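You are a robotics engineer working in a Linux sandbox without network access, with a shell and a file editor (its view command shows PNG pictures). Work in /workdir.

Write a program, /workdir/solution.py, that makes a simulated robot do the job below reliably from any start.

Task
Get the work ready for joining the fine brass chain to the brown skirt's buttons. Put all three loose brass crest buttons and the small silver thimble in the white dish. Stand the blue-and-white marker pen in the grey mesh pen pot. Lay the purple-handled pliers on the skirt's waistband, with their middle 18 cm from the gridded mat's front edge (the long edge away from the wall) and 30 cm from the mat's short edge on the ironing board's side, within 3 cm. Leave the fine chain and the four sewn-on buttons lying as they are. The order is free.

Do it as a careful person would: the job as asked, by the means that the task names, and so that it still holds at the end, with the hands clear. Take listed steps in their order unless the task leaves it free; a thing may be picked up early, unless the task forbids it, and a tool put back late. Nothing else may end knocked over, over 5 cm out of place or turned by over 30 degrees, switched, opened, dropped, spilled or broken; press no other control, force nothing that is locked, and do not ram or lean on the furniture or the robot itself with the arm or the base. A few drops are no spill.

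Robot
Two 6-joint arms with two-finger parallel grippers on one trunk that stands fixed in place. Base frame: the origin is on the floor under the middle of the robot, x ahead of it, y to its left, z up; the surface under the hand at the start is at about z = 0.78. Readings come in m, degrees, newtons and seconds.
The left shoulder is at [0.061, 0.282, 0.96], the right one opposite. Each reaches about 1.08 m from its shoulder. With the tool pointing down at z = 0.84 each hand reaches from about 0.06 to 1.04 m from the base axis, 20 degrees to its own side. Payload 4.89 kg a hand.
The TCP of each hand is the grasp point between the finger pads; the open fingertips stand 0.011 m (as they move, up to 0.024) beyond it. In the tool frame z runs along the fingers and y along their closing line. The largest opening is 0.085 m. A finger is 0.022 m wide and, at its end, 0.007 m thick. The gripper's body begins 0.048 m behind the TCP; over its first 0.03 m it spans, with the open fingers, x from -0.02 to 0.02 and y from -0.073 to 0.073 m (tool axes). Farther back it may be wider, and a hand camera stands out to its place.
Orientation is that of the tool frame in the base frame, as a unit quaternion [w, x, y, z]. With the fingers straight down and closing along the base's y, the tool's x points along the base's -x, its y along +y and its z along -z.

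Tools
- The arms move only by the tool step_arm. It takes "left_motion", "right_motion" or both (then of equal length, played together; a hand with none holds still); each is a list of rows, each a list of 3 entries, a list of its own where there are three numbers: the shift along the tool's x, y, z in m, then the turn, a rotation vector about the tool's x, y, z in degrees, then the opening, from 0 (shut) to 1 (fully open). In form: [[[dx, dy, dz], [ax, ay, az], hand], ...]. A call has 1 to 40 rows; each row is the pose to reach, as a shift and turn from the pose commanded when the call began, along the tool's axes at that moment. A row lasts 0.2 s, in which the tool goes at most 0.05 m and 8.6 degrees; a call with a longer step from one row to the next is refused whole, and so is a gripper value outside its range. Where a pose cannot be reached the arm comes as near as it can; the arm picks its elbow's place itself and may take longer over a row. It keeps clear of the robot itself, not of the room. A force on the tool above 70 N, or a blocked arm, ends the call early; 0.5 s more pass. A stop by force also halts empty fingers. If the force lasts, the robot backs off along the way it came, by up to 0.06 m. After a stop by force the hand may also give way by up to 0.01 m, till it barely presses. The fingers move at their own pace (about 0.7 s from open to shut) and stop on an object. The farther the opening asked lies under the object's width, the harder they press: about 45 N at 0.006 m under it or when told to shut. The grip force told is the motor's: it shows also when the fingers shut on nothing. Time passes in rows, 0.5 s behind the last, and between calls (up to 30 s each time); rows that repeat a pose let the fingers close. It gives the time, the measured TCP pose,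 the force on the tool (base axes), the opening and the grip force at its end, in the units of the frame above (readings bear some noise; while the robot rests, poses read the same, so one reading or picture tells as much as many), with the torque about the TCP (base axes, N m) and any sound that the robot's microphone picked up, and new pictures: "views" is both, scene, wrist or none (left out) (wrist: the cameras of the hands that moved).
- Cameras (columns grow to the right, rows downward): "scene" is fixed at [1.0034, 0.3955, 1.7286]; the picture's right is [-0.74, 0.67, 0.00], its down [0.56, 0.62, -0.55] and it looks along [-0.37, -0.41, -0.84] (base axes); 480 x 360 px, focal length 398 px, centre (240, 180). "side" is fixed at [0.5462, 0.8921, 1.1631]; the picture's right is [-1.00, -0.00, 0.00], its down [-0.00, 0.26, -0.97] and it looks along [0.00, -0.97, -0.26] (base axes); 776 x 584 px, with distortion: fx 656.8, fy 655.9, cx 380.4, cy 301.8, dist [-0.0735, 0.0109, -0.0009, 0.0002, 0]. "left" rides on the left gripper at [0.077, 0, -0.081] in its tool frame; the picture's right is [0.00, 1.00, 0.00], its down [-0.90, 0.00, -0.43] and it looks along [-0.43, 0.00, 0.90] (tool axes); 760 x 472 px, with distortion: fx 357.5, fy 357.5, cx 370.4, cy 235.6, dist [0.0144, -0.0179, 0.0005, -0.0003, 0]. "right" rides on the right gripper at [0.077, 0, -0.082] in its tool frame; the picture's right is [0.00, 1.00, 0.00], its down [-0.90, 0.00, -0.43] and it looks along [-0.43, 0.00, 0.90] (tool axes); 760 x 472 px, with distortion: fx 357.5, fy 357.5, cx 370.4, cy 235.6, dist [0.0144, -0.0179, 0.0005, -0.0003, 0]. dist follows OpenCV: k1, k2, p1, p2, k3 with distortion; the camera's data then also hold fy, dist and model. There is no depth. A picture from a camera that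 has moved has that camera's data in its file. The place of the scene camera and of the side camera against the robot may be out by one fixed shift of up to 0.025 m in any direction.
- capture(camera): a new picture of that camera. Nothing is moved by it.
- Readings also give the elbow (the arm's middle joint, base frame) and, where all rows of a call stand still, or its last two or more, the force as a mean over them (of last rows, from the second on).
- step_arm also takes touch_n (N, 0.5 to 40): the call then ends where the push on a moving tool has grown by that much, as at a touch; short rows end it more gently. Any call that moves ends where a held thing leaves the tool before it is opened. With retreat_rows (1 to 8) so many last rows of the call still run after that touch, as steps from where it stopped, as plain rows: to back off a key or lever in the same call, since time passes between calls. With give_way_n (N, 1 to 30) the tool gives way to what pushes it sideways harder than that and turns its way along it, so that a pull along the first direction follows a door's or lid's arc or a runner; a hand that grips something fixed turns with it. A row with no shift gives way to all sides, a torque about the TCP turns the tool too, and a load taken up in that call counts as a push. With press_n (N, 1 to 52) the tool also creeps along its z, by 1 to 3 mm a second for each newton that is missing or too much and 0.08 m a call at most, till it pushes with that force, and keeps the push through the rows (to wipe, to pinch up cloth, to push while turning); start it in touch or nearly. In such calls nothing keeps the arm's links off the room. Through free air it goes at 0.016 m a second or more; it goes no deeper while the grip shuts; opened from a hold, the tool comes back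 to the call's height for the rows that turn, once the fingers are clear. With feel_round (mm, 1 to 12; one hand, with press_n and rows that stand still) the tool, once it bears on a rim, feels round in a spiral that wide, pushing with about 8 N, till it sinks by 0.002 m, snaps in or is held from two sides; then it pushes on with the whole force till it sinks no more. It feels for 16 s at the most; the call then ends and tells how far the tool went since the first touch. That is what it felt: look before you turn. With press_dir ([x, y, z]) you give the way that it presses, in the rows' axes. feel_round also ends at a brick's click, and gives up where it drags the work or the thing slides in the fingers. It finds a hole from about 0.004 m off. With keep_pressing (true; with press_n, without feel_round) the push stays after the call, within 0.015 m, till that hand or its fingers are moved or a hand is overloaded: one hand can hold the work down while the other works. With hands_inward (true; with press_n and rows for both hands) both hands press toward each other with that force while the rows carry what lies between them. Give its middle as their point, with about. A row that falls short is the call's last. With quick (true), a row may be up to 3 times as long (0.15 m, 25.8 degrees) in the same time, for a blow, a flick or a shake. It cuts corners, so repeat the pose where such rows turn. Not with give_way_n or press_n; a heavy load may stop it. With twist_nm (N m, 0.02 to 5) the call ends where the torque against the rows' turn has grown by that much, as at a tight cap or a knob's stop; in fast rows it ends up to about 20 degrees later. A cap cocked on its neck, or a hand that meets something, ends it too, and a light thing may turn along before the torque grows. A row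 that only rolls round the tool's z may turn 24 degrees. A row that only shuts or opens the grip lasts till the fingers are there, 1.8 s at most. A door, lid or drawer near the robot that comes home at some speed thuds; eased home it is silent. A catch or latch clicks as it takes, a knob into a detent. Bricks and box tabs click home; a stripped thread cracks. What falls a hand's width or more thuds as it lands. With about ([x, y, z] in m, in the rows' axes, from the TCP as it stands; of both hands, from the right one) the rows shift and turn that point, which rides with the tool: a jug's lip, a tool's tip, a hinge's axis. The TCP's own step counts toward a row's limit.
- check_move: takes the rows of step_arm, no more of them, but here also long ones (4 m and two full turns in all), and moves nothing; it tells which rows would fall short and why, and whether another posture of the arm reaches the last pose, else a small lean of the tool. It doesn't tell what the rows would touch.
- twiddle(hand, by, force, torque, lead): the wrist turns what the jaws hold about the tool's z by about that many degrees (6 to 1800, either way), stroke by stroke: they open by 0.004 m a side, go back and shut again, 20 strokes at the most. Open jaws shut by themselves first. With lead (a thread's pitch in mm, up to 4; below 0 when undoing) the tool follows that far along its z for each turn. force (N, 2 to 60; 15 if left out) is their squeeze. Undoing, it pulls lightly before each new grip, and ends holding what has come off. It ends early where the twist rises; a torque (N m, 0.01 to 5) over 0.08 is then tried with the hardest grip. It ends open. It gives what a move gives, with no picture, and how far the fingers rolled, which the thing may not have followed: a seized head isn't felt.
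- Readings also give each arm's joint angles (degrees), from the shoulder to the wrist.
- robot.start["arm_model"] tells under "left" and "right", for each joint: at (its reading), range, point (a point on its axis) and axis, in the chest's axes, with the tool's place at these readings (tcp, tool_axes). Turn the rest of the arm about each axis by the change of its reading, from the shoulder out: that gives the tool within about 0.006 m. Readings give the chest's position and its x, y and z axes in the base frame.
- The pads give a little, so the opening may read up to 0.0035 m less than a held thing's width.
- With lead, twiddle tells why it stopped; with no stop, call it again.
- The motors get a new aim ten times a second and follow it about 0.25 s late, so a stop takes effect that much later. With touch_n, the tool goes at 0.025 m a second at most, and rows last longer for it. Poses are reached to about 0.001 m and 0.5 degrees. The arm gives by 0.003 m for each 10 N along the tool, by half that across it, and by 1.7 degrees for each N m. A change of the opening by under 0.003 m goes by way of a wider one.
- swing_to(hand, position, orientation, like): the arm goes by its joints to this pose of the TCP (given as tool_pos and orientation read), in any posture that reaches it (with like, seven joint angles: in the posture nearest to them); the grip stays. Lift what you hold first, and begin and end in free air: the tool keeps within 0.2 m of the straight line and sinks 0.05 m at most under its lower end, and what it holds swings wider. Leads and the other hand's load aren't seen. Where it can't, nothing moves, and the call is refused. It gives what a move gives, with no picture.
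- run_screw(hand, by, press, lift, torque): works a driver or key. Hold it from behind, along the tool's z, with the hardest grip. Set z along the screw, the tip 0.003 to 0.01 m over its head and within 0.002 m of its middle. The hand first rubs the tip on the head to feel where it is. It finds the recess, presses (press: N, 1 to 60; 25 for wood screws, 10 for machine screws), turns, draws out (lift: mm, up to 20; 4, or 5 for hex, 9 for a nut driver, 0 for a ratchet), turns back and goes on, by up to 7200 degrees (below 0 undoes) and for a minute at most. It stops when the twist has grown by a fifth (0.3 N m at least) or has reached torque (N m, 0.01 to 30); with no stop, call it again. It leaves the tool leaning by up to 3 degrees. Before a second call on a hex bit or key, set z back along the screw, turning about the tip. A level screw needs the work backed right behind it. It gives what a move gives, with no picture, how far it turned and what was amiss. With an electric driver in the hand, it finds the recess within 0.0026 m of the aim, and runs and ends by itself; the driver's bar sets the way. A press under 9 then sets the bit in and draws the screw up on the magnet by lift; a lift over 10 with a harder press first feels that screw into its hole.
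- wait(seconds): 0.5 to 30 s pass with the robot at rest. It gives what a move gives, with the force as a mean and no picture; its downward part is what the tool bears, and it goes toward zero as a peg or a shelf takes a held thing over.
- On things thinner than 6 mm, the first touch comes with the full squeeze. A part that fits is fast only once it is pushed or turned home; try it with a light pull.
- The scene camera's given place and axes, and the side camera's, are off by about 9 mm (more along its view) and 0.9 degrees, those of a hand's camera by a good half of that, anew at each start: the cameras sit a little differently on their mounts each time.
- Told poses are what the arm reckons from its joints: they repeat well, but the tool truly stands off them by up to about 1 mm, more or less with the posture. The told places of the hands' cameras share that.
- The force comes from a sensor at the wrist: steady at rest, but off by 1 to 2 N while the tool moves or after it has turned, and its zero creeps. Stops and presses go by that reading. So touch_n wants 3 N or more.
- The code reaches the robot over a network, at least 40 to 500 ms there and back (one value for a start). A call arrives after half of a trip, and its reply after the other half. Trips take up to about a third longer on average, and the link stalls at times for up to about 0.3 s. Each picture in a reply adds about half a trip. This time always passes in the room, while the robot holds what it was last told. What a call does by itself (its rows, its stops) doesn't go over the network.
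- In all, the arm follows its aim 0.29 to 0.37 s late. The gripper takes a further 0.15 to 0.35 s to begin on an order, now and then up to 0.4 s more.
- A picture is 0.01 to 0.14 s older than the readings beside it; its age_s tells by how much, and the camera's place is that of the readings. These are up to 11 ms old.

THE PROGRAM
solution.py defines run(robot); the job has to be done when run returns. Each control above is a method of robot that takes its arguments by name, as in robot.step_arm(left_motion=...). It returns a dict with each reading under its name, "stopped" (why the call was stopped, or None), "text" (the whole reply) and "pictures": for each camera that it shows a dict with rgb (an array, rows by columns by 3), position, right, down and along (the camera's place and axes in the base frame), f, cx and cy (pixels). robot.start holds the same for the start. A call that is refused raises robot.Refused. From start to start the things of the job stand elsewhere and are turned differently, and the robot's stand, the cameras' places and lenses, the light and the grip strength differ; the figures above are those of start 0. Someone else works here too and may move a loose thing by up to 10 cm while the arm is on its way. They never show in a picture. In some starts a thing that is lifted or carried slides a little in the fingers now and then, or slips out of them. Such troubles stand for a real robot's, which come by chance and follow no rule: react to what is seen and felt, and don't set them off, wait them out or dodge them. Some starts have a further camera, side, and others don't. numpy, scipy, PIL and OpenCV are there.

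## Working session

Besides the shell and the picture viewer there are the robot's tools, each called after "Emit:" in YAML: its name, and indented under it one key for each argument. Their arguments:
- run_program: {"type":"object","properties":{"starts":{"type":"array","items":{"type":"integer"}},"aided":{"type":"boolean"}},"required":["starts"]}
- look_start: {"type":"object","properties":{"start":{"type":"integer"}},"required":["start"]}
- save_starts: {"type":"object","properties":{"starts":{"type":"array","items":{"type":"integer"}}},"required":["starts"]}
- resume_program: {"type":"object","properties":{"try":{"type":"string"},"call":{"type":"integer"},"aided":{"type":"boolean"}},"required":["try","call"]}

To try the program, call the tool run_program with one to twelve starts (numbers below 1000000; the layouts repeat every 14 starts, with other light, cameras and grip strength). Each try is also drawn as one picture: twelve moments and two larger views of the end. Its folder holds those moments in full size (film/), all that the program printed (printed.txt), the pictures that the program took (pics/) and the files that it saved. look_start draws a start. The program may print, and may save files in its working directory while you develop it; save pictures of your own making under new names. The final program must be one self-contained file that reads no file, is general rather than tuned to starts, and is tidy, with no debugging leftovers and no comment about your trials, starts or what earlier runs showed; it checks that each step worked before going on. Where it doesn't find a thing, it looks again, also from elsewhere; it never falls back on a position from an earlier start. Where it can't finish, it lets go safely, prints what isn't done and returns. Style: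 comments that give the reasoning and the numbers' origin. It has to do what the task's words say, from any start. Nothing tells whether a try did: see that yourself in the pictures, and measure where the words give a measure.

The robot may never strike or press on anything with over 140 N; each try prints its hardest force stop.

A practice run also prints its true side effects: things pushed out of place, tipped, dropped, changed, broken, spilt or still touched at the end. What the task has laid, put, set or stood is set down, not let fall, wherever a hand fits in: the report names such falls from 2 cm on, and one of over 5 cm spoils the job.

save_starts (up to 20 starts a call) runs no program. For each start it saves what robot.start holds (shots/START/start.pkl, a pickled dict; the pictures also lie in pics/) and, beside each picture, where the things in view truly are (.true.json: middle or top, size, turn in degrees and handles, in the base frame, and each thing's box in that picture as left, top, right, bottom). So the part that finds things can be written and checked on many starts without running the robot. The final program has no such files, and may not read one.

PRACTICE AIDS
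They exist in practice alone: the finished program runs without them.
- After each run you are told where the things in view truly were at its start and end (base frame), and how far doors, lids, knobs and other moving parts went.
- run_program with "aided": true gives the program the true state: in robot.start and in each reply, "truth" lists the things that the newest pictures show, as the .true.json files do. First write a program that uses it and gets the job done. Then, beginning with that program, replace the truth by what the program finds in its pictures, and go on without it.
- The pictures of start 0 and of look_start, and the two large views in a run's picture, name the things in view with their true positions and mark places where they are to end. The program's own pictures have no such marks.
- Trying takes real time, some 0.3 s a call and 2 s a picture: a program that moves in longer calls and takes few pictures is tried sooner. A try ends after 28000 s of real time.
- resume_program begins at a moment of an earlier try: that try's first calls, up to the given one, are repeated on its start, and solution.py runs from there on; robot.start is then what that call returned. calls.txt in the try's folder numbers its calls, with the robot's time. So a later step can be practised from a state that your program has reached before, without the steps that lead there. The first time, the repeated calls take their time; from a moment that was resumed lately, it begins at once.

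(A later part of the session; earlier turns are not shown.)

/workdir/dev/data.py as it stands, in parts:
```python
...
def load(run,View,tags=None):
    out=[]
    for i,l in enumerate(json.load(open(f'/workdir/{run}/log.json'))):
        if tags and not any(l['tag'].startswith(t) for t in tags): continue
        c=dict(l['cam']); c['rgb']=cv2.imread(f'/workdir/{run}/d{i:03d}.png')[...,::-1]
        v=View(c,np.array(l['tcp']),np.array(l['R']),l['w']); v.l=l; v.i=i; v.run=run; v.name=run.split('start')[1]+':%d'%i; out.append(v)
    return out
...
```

Emit:
run_program:
  starts: [5635,6154,6673,7192,7711,8216,8735]

```text
start 5635: the program ran to its end; ended at 375 s after 208 calls; force stops 0; side effects: none; picture: runs/038_start5635/film.png
truly, at the start (base frame, m): spare crest button middle [0.73, 0.25, 0.785], turned -70.0 degrees; white dish middle [0.532, 0.408, 0.79], turned -20.0 degrees; spare crest button middle [0.715, 0.21, 0.785], turned 40.0 degrees; spare crest button middle [0.785, 0.26, 0.785], turned -150.0 degrees; thimble middle [0.531, 0.496, 0.791], turned -155.0 degrees; fabric marker middle [0.472, 0.057, 0.789], turned 162.0 degrees; pen pot middle [0.513, -0.375, 0.829], turned -6.0 degrees; chain-nose pliers middle [0.603, -0.018, 0.784], turned 0.0 degrees; gathered skirt middle [0.942, -0.155, 0.786], its own corners [[0.798, -0.002, 0.789], [0.814, -0.312, 0.788], [1.197, -0.427, 0.783], [1.19, 0.105, 0.783]], 100% lying open; fine brass chain middle [0.868, -0.088, 0.788]; thread spool middle [0.87, 0.405, 0.801], turned -90.0 degrees; notebook middle [0.82, 0.57, 0.786], turned -84.0 degrees; chain-nose pliers grip middle [0.601, 0.003, 0.783], turned to 17.0 degrees (shut 17.0, open 0.0); thread spool middle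 [0.93, 0.41, 0.801], turned -90.0 degrees
truly, at the end (base frame, m): spare crest button middle [0.532, 0.393, 0.787], turned -69.0 degrees; white dish middle [0.532, 0.408, 0.79], turned -20.0 degrees; spare crest button middle [0.531, 0.425, 0.787], turned 40.0 degrees; spare crest button middle [0.514, 0.408, 0.787], turned -150.0 degrees; thimble middle [0.549, 0.408, 0.795], turned -112.0 degrees; fabric marker middle [0.533, -0.377, 0.851], turned -1.0 degrees; pen pot middle [0.513, -0.375, 0.829], turned -6.0 degrees; chain-nose pliers middle [0.853, -0.297, 0.788], turned -81.0 degrees; gathered skirt middle [0.942, -0.155, 0.786], its own corners [[0.798, -0.002, 0.789], [0.814, -0.312, 0.786], [1.197, -0.427, 0.783], [1.19, 0.105, 0.783]], 100% lying open; fine brass chain middle [0.868, -0.088, 0.788]
truly, parts that move: chain-nose pliers grip turns from 17 (shut) to 0 (open) degrees: 17 at the start, -0 to 17 on the way, 16 at the end; ring side turns from 0 (shut) to -30 (open) degrees: -0 at the start, -0 to -0 on the way, -0 at the end
All done and checked.

start 6154: the program ran to its end; ended at 413 s after 209 calls; force stops 0; side effects: none; picture: runs/038_start6154/film.png
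truly, at the start (base frame, m): spare crest button middle [0.78, 0.3, 0.785], turned -70.0 degrees; white dish middle [0.647, 0.176, 0.79], turned 6.0 degrees; spare crest button middle [0.765, 0.26, 0.785], turned 40.0 degrees; spare crest button middle [0.835, 0.31, 0.785], turned -150.0 degrees; thimble middle [0.682, 0.537, 0.791], turned 14.0 degrees; fabric marker middle [0.633, -0.285, 0.789], turned -172.0 degrees; pen pot middle [0.486, -0.101, 0.829], turned 96.0 degrees; chain-nose pliers middle [0.605, -0.018, 0.784], turned 0.0 degrees; gathered skirt middle [0.992, -0.105, 0.786], its own corners [[0.848, 0.048, 0.789], [0.864, -0.261, 0.788], [1.247, -0.377, 0.783], [1.24, 0.156, 0.783]], 100% lying open; fine brass chain middle [0.918, -0.038, 0.788]; chain-nose pliers grip middle [0.603, 0.003, 0.783], turned to 17.0 degrees (shut 17.0, open 0.0)
truly, at the end (base frame, m): spare crest button middle [0.662, 0.177, 0.787], turned -70.0 degrees; white dish middle [0.647, 0.176, 0.79], turned 6.0 degrees; spare crest button middle [0.647, 0.158, 0.787], turned 41.0 degrees; spare crest button middle [0.646, 0.191, 0.787], turned -150.0 degrees; thimble middle [0.629, 0.175, 0.795], turned 13.0 degrees; fabric marker middle [0.506, -0.101, 0.851], turned -1.0 degrees; pen pot middle [0.486, -0.101, 0.829], turned 96.0 degrees; chain-nose pliers middle [0.902, -0.25, 0.788], turned -78.0 degrees; gathered skirt middle [0.992, -0.105, 0.786], its own corners [[0.848, 0.048, 0.789], [0.864, -0.262, 0.786], [1.247, -0.377, 0.783], [1.24, 0.156, 0.783]], 100% lying open; fine brass chain middle [0.918, -0.038, 0.788]
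truly, parts that move: chain-nose pliers grip turns from 17 (shut) to 0 (open) degrees: 17 at the start, 10.2 to 17.7 on the way, 17.7 at the end; ring side turns from 0 (shut) to -30 (open) degrees: 0 at the start, 0 to 0 on the way, 0 at the end; ring side turns from 0 (shut) to -30 (open) degrees: -0 at the start, -0 to -0 on the way, -0 at the end; ring side turns from 0 (shut) to -30 (open) degrees: 0 at the start, 0 to 0 on the way, 0 at the end; ring side turns from 0 (shut) to -30 (open) degrees: 0 at the start, 0 to 0 on the way, 0 at the end; ring side turns from 0 (shut) to -30 (open) degrees: 0 at the start, 0 to 0 on the way, 0 at the end; ring side turns from 0 (shut) to -30 (open) degrees: 0 at the start, 0 to 0 on the way, 0 at the end
All done and checked.

start 6673: the program ran to its end; ended at 428 s after 231 calls; force stops 0; side effects: none; picture: runs/038_start6673/film.png
truly, at the start (base frame, m): spare crest button middle [0.78, 0.25, 0.785], turned -70.0 degrees; white dish middle [0.508, 0.321, 0.79], turned -100.0 degrees; spare crest button middle [0.765, 0.21, 0.785], turned 40.0 degrees; spare crest button middle [0.835, 0.26, 0.785], turned -150.0 degrees; thimble middle [0.57, 0.436, 0.791], turned -6.0 degrees; fabric marker middle [0.609, -0.101, 0.789], turned 13.0 degrees; pen pot middle [0.586, -0.281, 0.829], turned 10.0 degrees; chain-nose pliers middle [0.599, 0.016, 0.784], turned 0.0 degrees; gathered skirt middle [0.992, -0.155, 0.786], its own corners [[0.848, -0.002, 0.789], [0.864, -0.312, 0.788], [1.247, -0.427, 0.783], [1.24, 0.105, 0.783]], 100% lying open; fine brass chain middle [0.918, -0.088, 0.788]; chain-nose pliers grip middle [0.597, 0.037, 0.783], turned to 17.0 degrees (shut 17.0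, open 0.0)
truly, at the end (base frame, m): spare crest button middle [0.507, 0.338, 0.787], turned -69.0 degrees; white dish middle [0.508, 0.321, 0.79], turned -100.0 degrees; spare crest button middle [0.507, 0.305, 0.787], turned 40.0 degrees; spare crest button middle [0.524, 0.321, 0.787], turned -150.0 degrees; thimble middle [0.491, 0.321, 0.795], turned -7.0 degrees; fabric marker middle [0.605, -0.282, 0.851], turned -2.0 degrees; pen pot middle [0.586, -0.281, 0.829], turned 10.0 degrees; chain-nose pliers middle [0.901, -0.3, 0.788], turned -80.0 degrees; gathered skirt middle [0.992, -0.155, 0.786], its own corners [[0.848, -0.002, 0.789], [0.864, -0.312, 0.786], [1.247, -0.427, 0.783], [1.24, 0.105, 0.783]], 100% lying open; fine brass chain middle [0.918, -0.088, 0.788]
truly, parts that move: chain-nose pliers grip turns from 17 (shut) to 0 (open) degrees: 17 at the start, -0 to 17.2 on the way, 17.2 at the end; ring side turns from 0 (shut) to -30 (open) degrees: -0 at the start, -0 to -0 on the way, -0 at the end
All done and checked.

start 7192: the program ran to its end; ended at 433 s after 224 calls; force stops 0; side effects: none; picture: runs/038_start7192/film.png
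truly, at the start (base frame, m): spare crest button middle [0.73, 0.25, 0.785], turned -70.0 degrees; white dish middle [0.519, 0.124, 0.79], turned 80.0 degrees; spare crest button middle [0.715, 0.21, 0.785], turned 40.0 degrees; spare crest button middle [0.785, 0.26, 0.785], turned -150.0 degrees; thimble middle [0.563, 0.281, 0.791], turned -158.0 degrees; fabric marker middle [0.626, -0.185, 0.789], turned -104.0 degrees; pen pot middle [0.436, -0.18, 0.829], turned -3.0 degrees; chain-nose pliers middle [0.571, -0.085, 0.784], turned 0.0 degrees; gathered skirt middle [0.942, -0.155, 0.786], its own corners [[0.798, -0.002, 0.789], [0.814, -0.311, 0.788], [1.197, -0.427, 0.783], [1.19, 0.106, 0.783]], 100% lying open; fine brass chain middle [0.868, -0.088, 0.788]; chain-nose pliers grip middle [0.569, -0.064, 0.783], turned to 17.0 degrees (shut 17.0, open 0.0); sewn crest button middle [0.82, -0.111, 0.786], turned -89.0 degrees
truly, at the end (base frame, m): spare crest button middle [0.517, 0.109, 0.787], turned -69.0 degrees; white dish middle [0.519, 0.124, 0.79], turned 80.0 degrees; spare crest button middle [0.517, 0.14, 0.787], turned 39.0 degrees; spare crest button middle [0.501, 0.123, 0.787], turned -149.0 degrees; thimble middle [0.535, 0.123, 0.795], turned -156.0 degrees; fabric marker middle [0.456, -0.183, 0.851], turned -1.0 degrees; pen pot middle [0.436, -0.18, 0.829], turned -3.0 degrees; chain-nose pliers middle [0.852, -0.299, 0.788], turned -80.0 degrees; gathered skirt middle [0.942, -0.155, 0.786], its own corners [[0.798, -0.002, 0.789], [0.814, -0.312, 0.786], [1.197, -0.427, 0.783], [1.19, 0.106, 0.783]], 100% lying open; fine brass chain middle [0.868, -0.088, 0.788]
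truly, parts that move: chain-nose pliers grip turns from 17 (shut) to 0 (open) degrees: 17 at the start, 1 to 17 on the way, 16.1 at the end; ring side turns from 0 (shut) to -30 (open) degrees: -0 at the start, -0 to -0 on the way, -0 at the end
All done and checked.

start 7711: the program ran to its end; ended at 439 s after 259 calls; force stops 0; side effects: none; picture: runs/038_start7711/film.png
truly, at the start (base frame, m): spare crest button middle [0.73, 0.2, 0.785], turned -70.0 degrees; white dish middle [0.543, 0.063, 0.79], turned -41.0 degrees; spare crest button middle [0.715, 0.16, 0.785], turned 40.0 degrees; spare crest button middle [0.785, 0.21, 0.785], turned -150.0 degrees; thimble middle [0.624, 0.184, 0.791], turned -34.0 degrees; fabric marker middle [0.598, -0.26, 0.789], turned 129.0 degrees; pen pot middle [0.616, -0.534, 0.829], turned -30.0 degrees; chain-nose pliers middle [0.62, -0.151, 0.784], turned 0.0 degrees; gathered skirt middle [0.942, -0.205, 0.786], its own corners [[0.798, -0.052, 0.789], [0.814, -0.362, 0.788], [1.197, -0.477, 0.783], [1.19, 0.055, 0.783]], 100% lying open; fine brass chain middle [0.868, -0.138, 0.788]; chain-nose pliers grip middle [0.618, -0.13, 0.783], turned to 17.0 degrees (shut 17.0, open 0.0); sewn crest button middle [0.827, -0.255, 0.787], turned -93.0 degrees; sewn crest button middle [0.82, -0.161, 0.786], turned -89.0 degrees; sewn crest button middle [0.861, -0.254, 0.786], turned -97.0 degrees; sewn crest button middle [0.855, -0.16, 0.786], turned -58.0 degrees
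truly, at the end (base frame, m): spare crest button middle [0.542, 0.081, 0.787], turned -69.0 degrees; white dish middle [0.543, 0.063, 0.79], turned -41.0 degrees; spare crest button middle [0.541, 0.047, 0.787], turned 39.0 degrees; spare crest button middle [0.558, 0.063, 0.787], turned -149.0 degrees; thimble middle [0.527, 0.064, 0.795], turned -33.0 degrees; fabric marker middle [0.635, -0.535, 0.851], turned -1.0 degrees; pen pot middle [0.616, -0.534, 0.829], turned -30.0 degrees; chain-nose pliers middle [0.852, -0.35, 0.788], turned -79.0 degrees; gathered skirt middle [0.942, -0.205, 0.786], its own corners [[0.798, -0.052, 0.789], [0.814, -0.362, 0.786], [1.197, -0.477, 0.783], [1.19, 0.055, 0.783]], 100% lying open; fine brass chain middle [0.868, -0.138, 0.788]
truly, parts that move: chain-nose pliers grip turns from 17 (shut) to 0 (open) degrees: 17 at the start, -0 to 17.3 on the way, 17.3 at the end; ring side turns from 0 (shut) to -30 (open) degrees: -0 at the start, -0 to -0 on the way, -0 at the end; ring side turns from 0 (shut) to -30 (open) degrees: 0 at the start, 0 to 0 on the way, 0 at the end; ring side turns from 0 (shut) to -30 (open) degrees: -0 at the start, -0 to -0 on the way, -0 at the end; ring side turns from 0 (shut) to -30 (open) degrees: 0 at the start, 0 to 0 on the way, 0 at the end; ring side turns from 0 (shut) to -30 (open) degrees: 0 at the start, 0 to 0 on the way, 0 at the end; ring side turns from 0 (shut) to -30 (open) degrees: 0 at the start, 0 to 0 on the way, 0 at the end; ring side turns from 0 (shut) to -30 (open) degrees: 0 at the start, 0 to 0 on the way, 0 at the end
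All done and checked.

start 8216: the program ran to its end; ended at 360 s after 219 calls; force stops 0; side effects: none; picture: runs/038_start8216/film.png
truly, at the start (base frame, m): spare crest button middle [0.73, 0.2, 0.785], turned -70.0 degrees; white dish middle [0.59, 0.092, 0.79], turned 21.0 degrees; spare crest button middle [0.715, 0.16, 0.785], turned 40.0 degrees; spare crest button middle [0.785, 0.21, 0.785], turned -150.0 degrees; thimble middle [0.531, 0.375, 0.791], turned 169.0 degrees; fabric marker middle [0.481, -0.229, 0.789], turned 13.0 degrees; pen pot middle [0.548, -0.496, 0.829], turned 68.0 degrees; chain-nose pliers middle [0.59, -0.103, 0.784], turned 0.0 degrees; gathered skirt middle [0.942, -0.205, 0.786], its own corners [[0.798, -0.052, 0.789], [0.814, -0.361, 0.788], [1.197, -0.477, 0.783], [1.19, 0.056, 0.783]], 100% lying open; fine brass chain middle [0.868, -0.138, 0.788]; chain-nose pliers grip middle [0.588, -0.082, 0.783], turned to 17.0 degrees (shut 17.0, open 0.0)
truly, at the end (base frame, m): spare crest button middle [0.588, 0.11, 0.787], turned -70.0 degrees; white dish middle [0.59, 0.092, 0.79], turned 21.0 degrees; spare crest button middle [0.604, 0.092, 0.787], turned 40.0 degrees; spare crest button middle [0.589, 0.076, 0.787], turned -150.0 degrees; thimble middle [0.574, 0.093, 0.795], turned 170.0 degrees; fabric marker middle [0.567, -0.497, 0.851], turned 2.0 degrees; pen pot middle [0.548, -0.496, 0.829], turned 68.0 degrees; chain-nose pliers middle [0.852, -0.349, 0.788], turned -80.0 degrees; gathered skirt middle [0.942, -0.205, 0.786], its own corners [[0.798, -0.052, 0.789], [0.814, -0.362, 0.786], [1.197, -0.477, 0.783], [1.19, 0.056, 0.783]], 100% lying open; fine brass chain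 middle [0.868, -0.138, 0.788]
truly, parts that move: chain-nose pliers grip turns from 17 (shut) to 0 (open) degrees: 17 at the start, -0 to 17 on the way, 16.5 at the end; ring side turns from 0 (shut) to -30 (open) degrees: 0 at the start, 0 to 0 on the way, 0 at the end
All done and checked.

start 8735: the program ran to its end; ended at 328 s after 208 calls; force stops 0; side effects: none; picture: runs/038_start8735/film.png
truly, at the start (base frame, m): spare crest button middle [0.78, 0.3, 0.785], turned -70.0 degrees; white dish middle [0.603, 0.15, 0.79], turned 139.0 degrees; spare crest button middle [0.765, 0.26, 0.785], turned 40.0 degrees; spare crest button middle [0.835, 0.31, 0.785], turned -150.0 degrees; thimble middle [0.476, 0.35, 0.791], turned 102.0 degrees; fabric marker middle [0.576, -0.128, 0.789], turned -4.0 degrees; pen pot middle [0.546, -0.216, 0.829], turned -37.0 degrees; chain-nose pliers middle [0.584, 0.003, 0.784], turned 0.0 degrees; gathered skirt middle [0.992, -0.105, 0.786], its own corners [[0.848, 0.048, 0.789], [0.864, -0.262, 0.788], [1.247, -0.377, 0.783], [1.24, 0.155, 0.783]], 100% lying open; fine brass chain middle [0.918, -0.038, 0.788]; chain-nose pliers grip middle [0.582, 0.024, 0.783], turned to 17.0 degrees (shut 17.0, open 0.0)
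truly, at the end (base frame, m): spare crest button middle [0.602, 0.135, 0.787], turned -70.0 degrees; white dish middle [0.603, 0.15, 0.79], turned 139.0 degrees; spare crest button middle [0.602, 0.167, 0.787], turned 39.0 degrees; spare crest button middle [0.618, 0.151, 0.787], turned -149.0 degrees; thimble middle [0.586, 0.15, 0.795], turned 101.0 degrees; fabric marker middle [0.565, -0.218, 0.851], turned -2.0 degrees; pen pot middle [0.546, -0.216, 0.829], turned -37.0 degrees; chain-nose pliers middle [0.9, -0.251, 0.788], turned -79.0 degrees; gathered skirt middle [0.992, -0.105, 0.786], its own corners [[0.848, 0.048, 0.789], [0.864, -0.262, 0.786], [1.247, -0.377, 0.783], [1.24, 0.155, 0.783]], 100% lying open; fine brass chain middle [0.918, -0.038, 0.788]
truly, parts that move: chain-nose pliers grip turns from 17 (shut) to 0 (open) degrees: 17 at the start, -0 to 17.7 on the way, 17.7 at the end; ring side turns from 0 (shut) to -30 (open) degrees: -0 at the start, -0 to -0 on the way, -0 at the end; ring side turns from 0 (shut) to -30 (open) degrees: 0 at the start, 0 to 0 on the way, 0 at the end; ring side turns from 0 (shut) to -30 (open) degrees: 0 at the start, 0 to 0 on the way, 0 at the end
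All done and checked.
```

```bash
cd /workdir; md5sum solution.py dev/core.py; ls runs | tail -20; for d in runs/037_start* runs/038_start*; do echo "== $d"; cat $d/printed.txt | head -30; done
```

```text
af1ebf45ba76f360422cc0af046f53c5  solution.py
af1ebf45ba76f360422cc0af046f53c5  dev/core.py
033_start92471
033_start993586
034_start70001
034_start882351
035_start882351
036_start882351
037_start2002
037_start2521
037_start3040
037_start3559
037_start4078
037_start4597
037_start5116
038_start5635
038_start6154
038_start6673
038_start7192
038_start7711
038_start8216
038_start8735
== runs/037_start2002
All done and checked.
== runs/037_start2521
All done and checked.
== runs/037_start3040
All done and checked.
== runs/037_start3559
All done and checked.
== runs/037_start4078
All done and checked.
== runs/037_start4597
All done and checked.
== runs/037_start5116
All done and checked.
== runs/038_start5635
All done and checked.
== runs/038_start6154
All done and checked.
== runs/038_start6673
All done and checked.
== runs/038_start7192
All done and checked.
== runs/038_start7711
All done and checked.
== runs/038_start8216
All done and checked.
== runs/038_start8735
All done and checked.
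```

```bash
cd /workdir; d=runs/038_start7711; ls $d; ls $d/pics | head -80; head -30 $d/calls.txt; wc -l solution.py
```

```text
calls.txt
film
film.png
pics
printed.txt
solution.py
000_left.json
000_left.png
000_right.json
000_right.png
000_scene.json
000_scene.png
000_side.json
000_side.png
004_right.json
004_right.png
006_right.json
006_right.png
009_right.json
009_right.png
011_right.json
011_right.png
014_right.json
014_right.png
017_right.json
017_right.png
020_right.json
020_right.png
026_left.json
026_left.png
028_left.json
028_left.png
031_left.json
031_left.png
033_left.json
033_left.png
036_left.json
036_left.png
039_left.json
039_left.png
042_left.json
042_left.png
048_left.json
048_left.png
052_left.json
052_left.png
066_left.json
066_left.png
076_left.json
076_left.png
082_left.json
082_left.png
085_left.json
085_left.png
099_left.json
099_left.png
108_left.json
108_left.png
113_left.json
113_left.png
117_left.json
117_left.png
130_left.json
130_left.png
139_left.json
139_left.png
142_left.json
142_left.png
148_left.json
148_left.png
160_left.json
160_left.png
167_left.json
167_left.png
174_right.json
174_right.png
195_right.json
195_right.png
200_right.json
200_right.png
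216_right.json
216_right.png
219_right.json
219_right.png
223_right.json
223_right.png
1 3.4 s step_arm
2 6.0 s step_arm
3 6.2 s capture
4 8.1 s step_arm
5 8.3 s capture
6 11.4 s step_arm
7 11.6 s capture
8 15.3 s step_arm
9 15.5 s capture
10 21.8 s step_arm
11 22.0 s capture
12 23.1 s step_arm
13 26.8 s step_arm
14 26.9 s capture
15 29.6 s step_arm
16 29.8 s capture
17 43.0 s step_arm
18 47.6 s step_arm
19 50.5 s step_arm
20 50.7 s capture
21 52.6 s step_arm
22 52.8 s capture
23 55.9 s step_arm
24 56.1 s capture
25 59.9 s step_arm
26 60.0 s capture
27 66.4 s step_arm
28 66.6 s capture
29 67.7 s step_arm
30 71.3 s step_arm
1194 solution.py
```

```bash
cd /workdir; cat > /tmp/seq.py <<'E'
import json,glob,os,sys
for d in sorted(glob.glob('runs/037_start*')+glob.glob('runs/038_start*')):
    fs=sorted(glob.glob(d+'/pics/*.json'))
    fs=[f for f in fs if not os.path.basename(f).startswith('000') and 'true' not in f]
    n=len(open(d+'/calls.txt').read().splitlines())
    print('==',d,n,'calls',len(fs),'pics')
    out=[]
    for f in fs[14:]:
        j=json.load(open(f)); p=j['position']
        b=os.path.basename(f)
        out.append('%s%s(%.2f,%.2f,%.2f)'%(b[:3],b[4],*p))
    print('  '+' '.join(out))
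E
python3 /tmp/seq.py
```

```text
== runs/037_start2002 235 calls 43 pics
  049l(0.71,0.23,0.90) 053l(0.74,0.31,0.91) 067l(0.55,0.35,0.92) 077l(0.56,0.31,0.97) 083l(0.69,0.21,0.90) 086l(0.71,0.16,0.91) 100l(0.53,0.19,0.92) 109l(0.55,0.23,0.97) 115l(0.76,0.26,0.91) 118l(0.77,0.22,0.90) 132l(0.53,0.22,0.92) 141l(0.54,0.24,0.97) 144l(0.54,0.24,0.97) 149l(0.39,0.19,0.92) 161l(0.49,0.27,0.92) 169l(0.54,0.26,0.97) 176r(0.61,-0.08,0.93) 197r(0.86,-0.31,1.04) 202r(0.51,-0.05,0.95) 219r(0.59,-0.16,1.07) 222r(0.55,-0.20,1.07) 225r(0.59,-0.25,1.07) 230r(0.53,-0.05,0.95) 243r(0.61,-0.31,1.08) 251r(0.63,-0.25,1.13) 254r(0.63,-0.25,1.13) 257r(0.86,-0.31,1.04) 263l(0.54,0.26,0.97) 266l(0.54,0.26,0.97)
== runs/037_start2521 226 calls 43 pics
  049l(0.69,0.23,0.90) 053l(0.70,0.21,0.90) 067l(0.44,0.17,0.92) 077l(0.46,0.17,0.97) 083l(0.76,0.31,0.90) 086l(0.76,0.28,0.91) 101l(0.43,0.15,0.92) 111l(0.46,0.18,0.97) 116l(0.70,0.30,0.90) 120l(0.73,0.36,0.91) 133l(0.47,0.26,0.92) 142l(0.47,0.24,0.97) 145l(0.47,0.24,0.97) 151l(0.57,0.22,0.92) 163l(0.41,0.20,0.92) 171l(0.45,0.20,0.97) 178r(0.60,0.12,0.93) 183r(0.67,0.14,1.07) 186r(0.63,0.10,1.07) 189r(0.67,0.06,1.07) 194r(0.60,0.19,0.93) 216r(0.80,-0.25,1.02) 220r(0.54,-0.03,0.95) 233r(0.58,-0.53,1.08) 241r(0.60,-0.46,1.13) 244r(0.60,-0.46,1.13) 248r(0.80,-0.25,1.03) 255l(0.45,0.20,0.97) 258l(0.45,0.20,0.97)
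== runs/037_start3040 209 calls 39 pics
  049l(0.69,0.19,0.90) 053l(0.70,0.17,0.91) 067l(0.45,0.33,0.92) 077l(0.47,0.34,0.97) 083l(0.70,0.25,0.90) 086l(0.73,0.31,0.91) 100l(0.47,0.41,0.92) 109l(0.49,0.40,0.97) 115l(0.76,0.26,0.91) 118l(0.76,0.23,0.90) 132l(0.46,0.33,0.92) 141l(0.47,0.34,0.97) 144l(0.47,0.34,0.97) 149l(0.45,0.53,0.92) 161l(0.42,0.36,0.92) 169l(0.46,0.36,0.97) 176r(0.56,0.09,0.93) 197r(0.86,-0.31,1.04) 202r(0.54,-0.12,0.95) 215r(0.58,-0.49,1.08) 223r(0.60,-0.42,1.13) 226r(0.60,-0.42,1.13) 229r(0.86,-0.31,1.04) 235l(0.46,0.36,0.97) 238l(0.46,0.36,0.97)
== runs/037_start3559 231 calls 43 pics
  049l(0.69,0.24,0.90) 053l(0.70,0.21,0.91) 067l(0.49,0.24,0.92) 077l(0.52,0.24,0.97) 082l(0.70,0.30,0.91) 086l(0.72,0.36,0.90) 100l(0.50,0.32,0.92) 109l(0.52,0.31,0.97) 115l(0.76,0.31,0.90) 118l(0.76,0.30,0.90) 132l(0.49,0.25,0.92) 141l(0.51,0.26,0.97) 144l(0.51,0.26,0.97) 149l(0.61,0.48,0.92) 162l(0.46,0.27,0.92) 169l(0.50,0.28,0.97) 176r(0.56,0.02,0.93) 190r(0.78,0.05,1.07) 193r(0.75,0.00,1.07) 196r(0.78,-0.04,1.07) 200r(0.66,0.01,0.93) 221r(0.86,-0.26,1.04) 226r(0.55,-0.10,0.95) 239r(0.47,-0.44,1.08) 247r(0.49,-0.37,1.13) 250r(0.49,-0.37,1.13) 253r(0.86,-0.26,1.04) 259l(0.51,0.28,0.97) 262l(0.50,0.27,0.97)
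== runs/037_start4078 208 calls 39 pics
  048l(0.69,0.19,0.91) 051l(0.70,0.17,0.91) 066l(0.55,0.28,0.92) 075l(0.58,0.28,0.97) 081l(0.70,0.25,0.90) 084l(0.73,0.31,0.90) 098l(0.57,0.35,0.92) 107l(0.59,0.34,0.97) 113l(0.76,0.26,0.91) 116l(0.77,0.22,0.90) 130l(0.57,0.27,0.92) 139l(0.58,0.28,0.97) 142l(0.58,0.28,0.97) 147l(0.52,0.07,0.92) 160l(0.52,0.30,0.92) 167l(0.57,0.30,0.97) 174r(0.57,-0.04,0.93) 195r(0.86,-0.30,1.04) 200r(0.53,-0.25,0.95) 213r(0.61,-0.39,1.08) 221r(0.63,-0.32,1.13) 224r(0.63,-0.32,1.13) 227r(0.86,-0.30,1.04) 234l(0.57,0.30,0.97) 237l(0.57,0.30,0.97)
== runs/037_start4597 208 calls 39 pics
  048l(0.69,0.19,0.91) 052l(0.71,0.16,0.91) 066l(0.45,0.03,0.92) 075l(0.47,0.04,0.97) 081l(0.70,0.25,0.91) 084l(0.72,0.29,0.91) 098l(0.45,0.10,0.92) 107l(0.48,0.10,0.97) 113l(0.76,0.26,0.91) 116l(0.77,0.22,0.90) 130l(0.45,0.03,0.92) 139l(0.46,0.04,0.97) 142l(0.47,0.05,0.97) 147l(0.61,0.23,0.92) 160l(0.41,0.07,0.92) 167l(0.46,0.06,0.97) 174r(0.59,0.02,0.93) 195r(0.86,-0.31,1.04) 200r(0.69,-0.08,0.95) 213r(0.57,-0.31,1.08) 221r(0.60,-0.24,1.13) 224r(0.60,-0.24,1.13) 227r(0.86,-0.31,1.04) 234l(0.46,0.07,0.97) 237l(0.46,0.07,0.97)
== runs/037_start5116 237 calls 42 pics
  049l(0.69,0.24,0.91) 052l(0.70,0.22,0.91) 065l(0.70,0.23,0.91) 069l(0.70,0.22,0.90) 083l(0.45,0.15,0.92) 092l(0.47,0.15,0.97) 098l(0.70,0.30,0.91) 101l(0.74,0.36,0.91) 113l(0.75,0.37,0.91) 127l(0.48,0.23,0.92) 136l(0.49,0.22,0.97) 142l(0.76,0.31,0.90) 145l(0.77,0.27,0.91) 158l(0.46,0.14,0.92) 167l(0.47,0.15,0.97) 170l(0.47,0.15,0.97) 176l(0.61,0.22,0.92) 188l(0.42,0.17,0.92) 195l(0.46,0.17,0.97) 202r(0.54,-0.03,0.93) 226r(0.80,-0.26,1.02) 231r(0.58,0.05,0.95) 244r(0.60,-0.23,1.08) 252r(0.62,-0.16,1.13) 255r(0.62,-0.16,1.13) 258r(0.86,-0.26,1.04) 265l(0.46,0.17,0.97) 268l(0.46,0.17,0.97)
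== runs/038_start5635 208 calls 39 pics
  049l(0.64,0.19,0.91) 053l(0.65,0.16,0.90) 067l(0.47,0.38,0.92) 077l(0.49,0.38,0.97) 082l(0.65,0.25,0.91) 086l(0.68,0.31,0.91) 100l(0.49,0.46,0.92) 109l(0.51,0.45,0.97) 115l(0.71,0.26,0.90) 118l(0.72,0.23,0.90) 132l(0.44,0.37,0.92) 141l(0.49,0.39,0.97) 144l(0.49,0.39,0.97) 149l(0.48,0.55,0.92) 160l(0.47,0.41,0.92) 168l(0.48,0.41,0.97) 175r(0.54,-0.00,0.93) 196r(0.81,-0.30,1.04) 200r(0.44,0.06,0.95) 213r(0.48,-0.45,1.08) 221r(0.50,-0.38,1.13) 225r(0.50,-0.37,1.13) 228r(0.81,-0.30,1.04) 234l(0.48,0.41,0.97) 237l(0.48,0.41,0.97)
== runs/038_start6154 209 calls 39 pics
  048l(0.76,0.31,0.90) 052l(0.77,0.27,0.90) 066l(0.58,0.15,0.92) 076l(0.61,0.15,0.97) 082l(0.69,0.24,0.90) 085l(0.71,0.21,0.91) 099l(0.59,0.11,0.92) 108l(0.61,0.14,0.97) 114l(0.71,0.30,0.91) 117l(0.74,0.37,0.91) 131l(0.63,0.24,0.92) 140l(0.62,0.22,0.97) 143l(0.62,0.22,0.97) 149l(0.61,0.54,0.92) 161l(0.55,0.17,0.92) 169l(0.60,0.18,0.97) 176r(0.54,-0.00,0.93) 197r(0.86,-0.25,1.04) 201r(0.61,-0.29,0.95) 215r(0.45,-0.17,1.08) 223r(0.47,-0.10,1.13) 226r(0.47,-0.10,1.13) 230r(0.80,-0.25,1.03) 237l(0.60,0.18,0.97) 240l(0.60,0.18,0.97)
== runs/038_start6673 231 calls 44 pics
  048l(0.71,0.23,0.90) 052l(0.74,0.32,0.91) 066l(0.47,0.41,0.92) 076l(0.48,0.36,0.97) 082l(0.69,0.21,0.91) 085l(0.70,0.17,0.91) 099l(0.44,0.26,0.92) 108l(0.47,0.30,0.97) 114l(0.76,0.26,0.91) 117l(0.76,0.23,0.90) 131l(0.45,0.29,0.92) 140l(0.46,0.30,0.97) 143l(0.46,0.30,0.97) 148l(0.49,0.44,0.92) 160l(0.41,0.32,0.92) 168l(0.46,0.32,0.97) 175r(0.53,0.03,0.93) 185r(0.54,0.03,0.93) 189r(0.60,0.06,1.07) 193r(0.57,0.02,1.07) 196r(0.60,-0.02,1.07) 200r(0.54,0.14,0.93) 221r(0.86,-0.31,1.04) 226r(0.64,-0.09,0.95) 239r(0.55,-0.35,1.08) 247r(0.57,-0.28,1.13) 250r(0.57,-0.28,1.13) 253r(0.86,-0.31,1.04) 259l(0.46,0.32,0.97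) 262l(0.46,0.32,0.97)
== runs/038_start7192 224 calls 41 pics
  049l(0.64,0.19,0.91) 053l(0.66,0.15,0.91) 066l(0.67,0.15,0.91) 069l(0.66,0.15,0.90) 083l(0.46,0.09,0.92) 093l(0.48,0.09,0.97) 098l(0.65,0.25,0.91) 102l(0.68,0.31,0.90) 116l(0.48,0.17,0.92) 125l(0.49,0.16,0.97) 131l(0.71,0.26,0.91) 134l(0.72,0.21,0.91) 148l(0.44,0.08,0.92) 157l(0.48,0.09,0.97) 160l(0.48,0.09,0.97) 165l(0.49,0.28,0.92) 177l(0.46,0.12,0.92) 185l(0.47,0.12,0.97) 192r(0.51,-0.07,0.93) 214r(0.81,-0.31,1.04) 219r(0.62,-0.21,0.95) 232r(0.40,-0.25,1.08) 240r(0.42,-0.18,1.13) 243r(0.42,-0.18,1.13) 246r(0.81,-0.31,1.04) 253l(0.47,0.12,0.97) 256l(0.47,0.12,0.97)
== runs/038_start7711 259 calls 47 pics
  048l(0.66,0.18,0.91) 052l(0.69,0.26,0.91) 066l(0.50,0.15,0.92) 076l(0.52,0.11,0.97) 082l(0.64,0.16,0.91) 085l(0.65,0.13,0.91) 099l(0.48,0.01,0.92) 108l(0.50,0.04,0.97) 113l(0.71,0.21,0.91) 117l(0.73,0.16,0.90) 130l(0.50,0.01,0.92) 139l(0.51,0.03,0.97) 142l(0.51,0.04,0.97) 148l(0.55,0.18,0.92) 160l(0.45,0.07,0.92) 167l(0.49,0.07,0.97) 174r(0.56,-0.13,0.93) 195r(0.81,-0.36,1.04) 200r(0.58,-0.24,0.95) 216r(0.60,-0.38,1.07) 219r(0.57,-0.42,1.07) 223r(0.60,-0.47,1.07) 227r(0.60,-0.45,0.95) 244r(0.64,-0.56,1.07) 247r(0.61,-0.60,1.07) 251r(0.64,-0.65,1.07) 255r(0.67,-0.59,0.95) 268r(0.58,-0.60,1.08) 275r(0.60,-0.53,1.13) 279r(0.60,-0.53,1.13) 282r(0.81,-0.35,1.04) 288l(0.50,0.06,0.97) 291l(0.50,0.06,0.97)
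== runs/038_start8216 219 calls 40 pics
  049l(0.66,0.18,0.91) 053l(0.69,0.26,0.91) 067l(0.56,0.18,0.92) 076l(0.57,0.13,0.97) 082l(0.71,0.21,0.91) 085l(0.72,0.17,0.90) 099l(0.52,0.04,0.92) 108l(0.55,0.07,0.97) 114l(0.64,0.16,0.91) 117l(0.66,0.10,0.91) 130l(0.55,0.04,0.92) 139l(0.55,0.06,0.97) 142l(0.56,0.06,0.97) 148l(0.45,0.37,0.92) 160l(0.50,0.09,0.92) 168l(0.54,0.09,0.97) 175r(0.53,-0.09,0.93) 196r(0.81,-0.36,1.04) 200r(0.51,-0.22,0.95) 211r(0.51,-0.22,0.95) 224r(0.51,-0.57,1.08) 232r(0.53,-0.50,1.13) 235r(0.53,-0.50,1.13) 238r(0.81,-0.36,1.04) 245l(0.54,0.09,0.97) 248l(0.54,0.09,0.97)
== runs/038_start8735 208 calls 39 pics
  048l(0.69,0.24,0.91) 052l(0.70,0.21,0.90) 066l(0.54,0.12,0.92) 075l(0.56,0.12,0.97) 081l(0.70,0.30,0.91) 084l(0.74,0.37,0.91) 098l(0.57,0.21,0.92) 107l(0.58,0.20,0.97) 113l(0.76,0.31,0.90) 116l(0.76,0.28,0.91) 130l(0.55,0.12,0.92) 139l(0.56,0.13,0.97) 142l(0.56,0.13,0.97) 147l(0.40,0.35,0.92) 159l(0.51,0.15,0.92) 167l(0.55,0.15,0.97) 174r(0.52,0.02,0.93) 195r(0.86,-0.26,1.04) 200r(0.60,-0.13,0.95) 213r(0.51,-0.29,1.08) 221r(0.53,-0.22,1.13) 224r(0.53,-0.22,1.13) 227r(0.86,-0.26,1.04) 234l(0.55,0.15,0.97) 237l(0.55,0.15,0.97)
```

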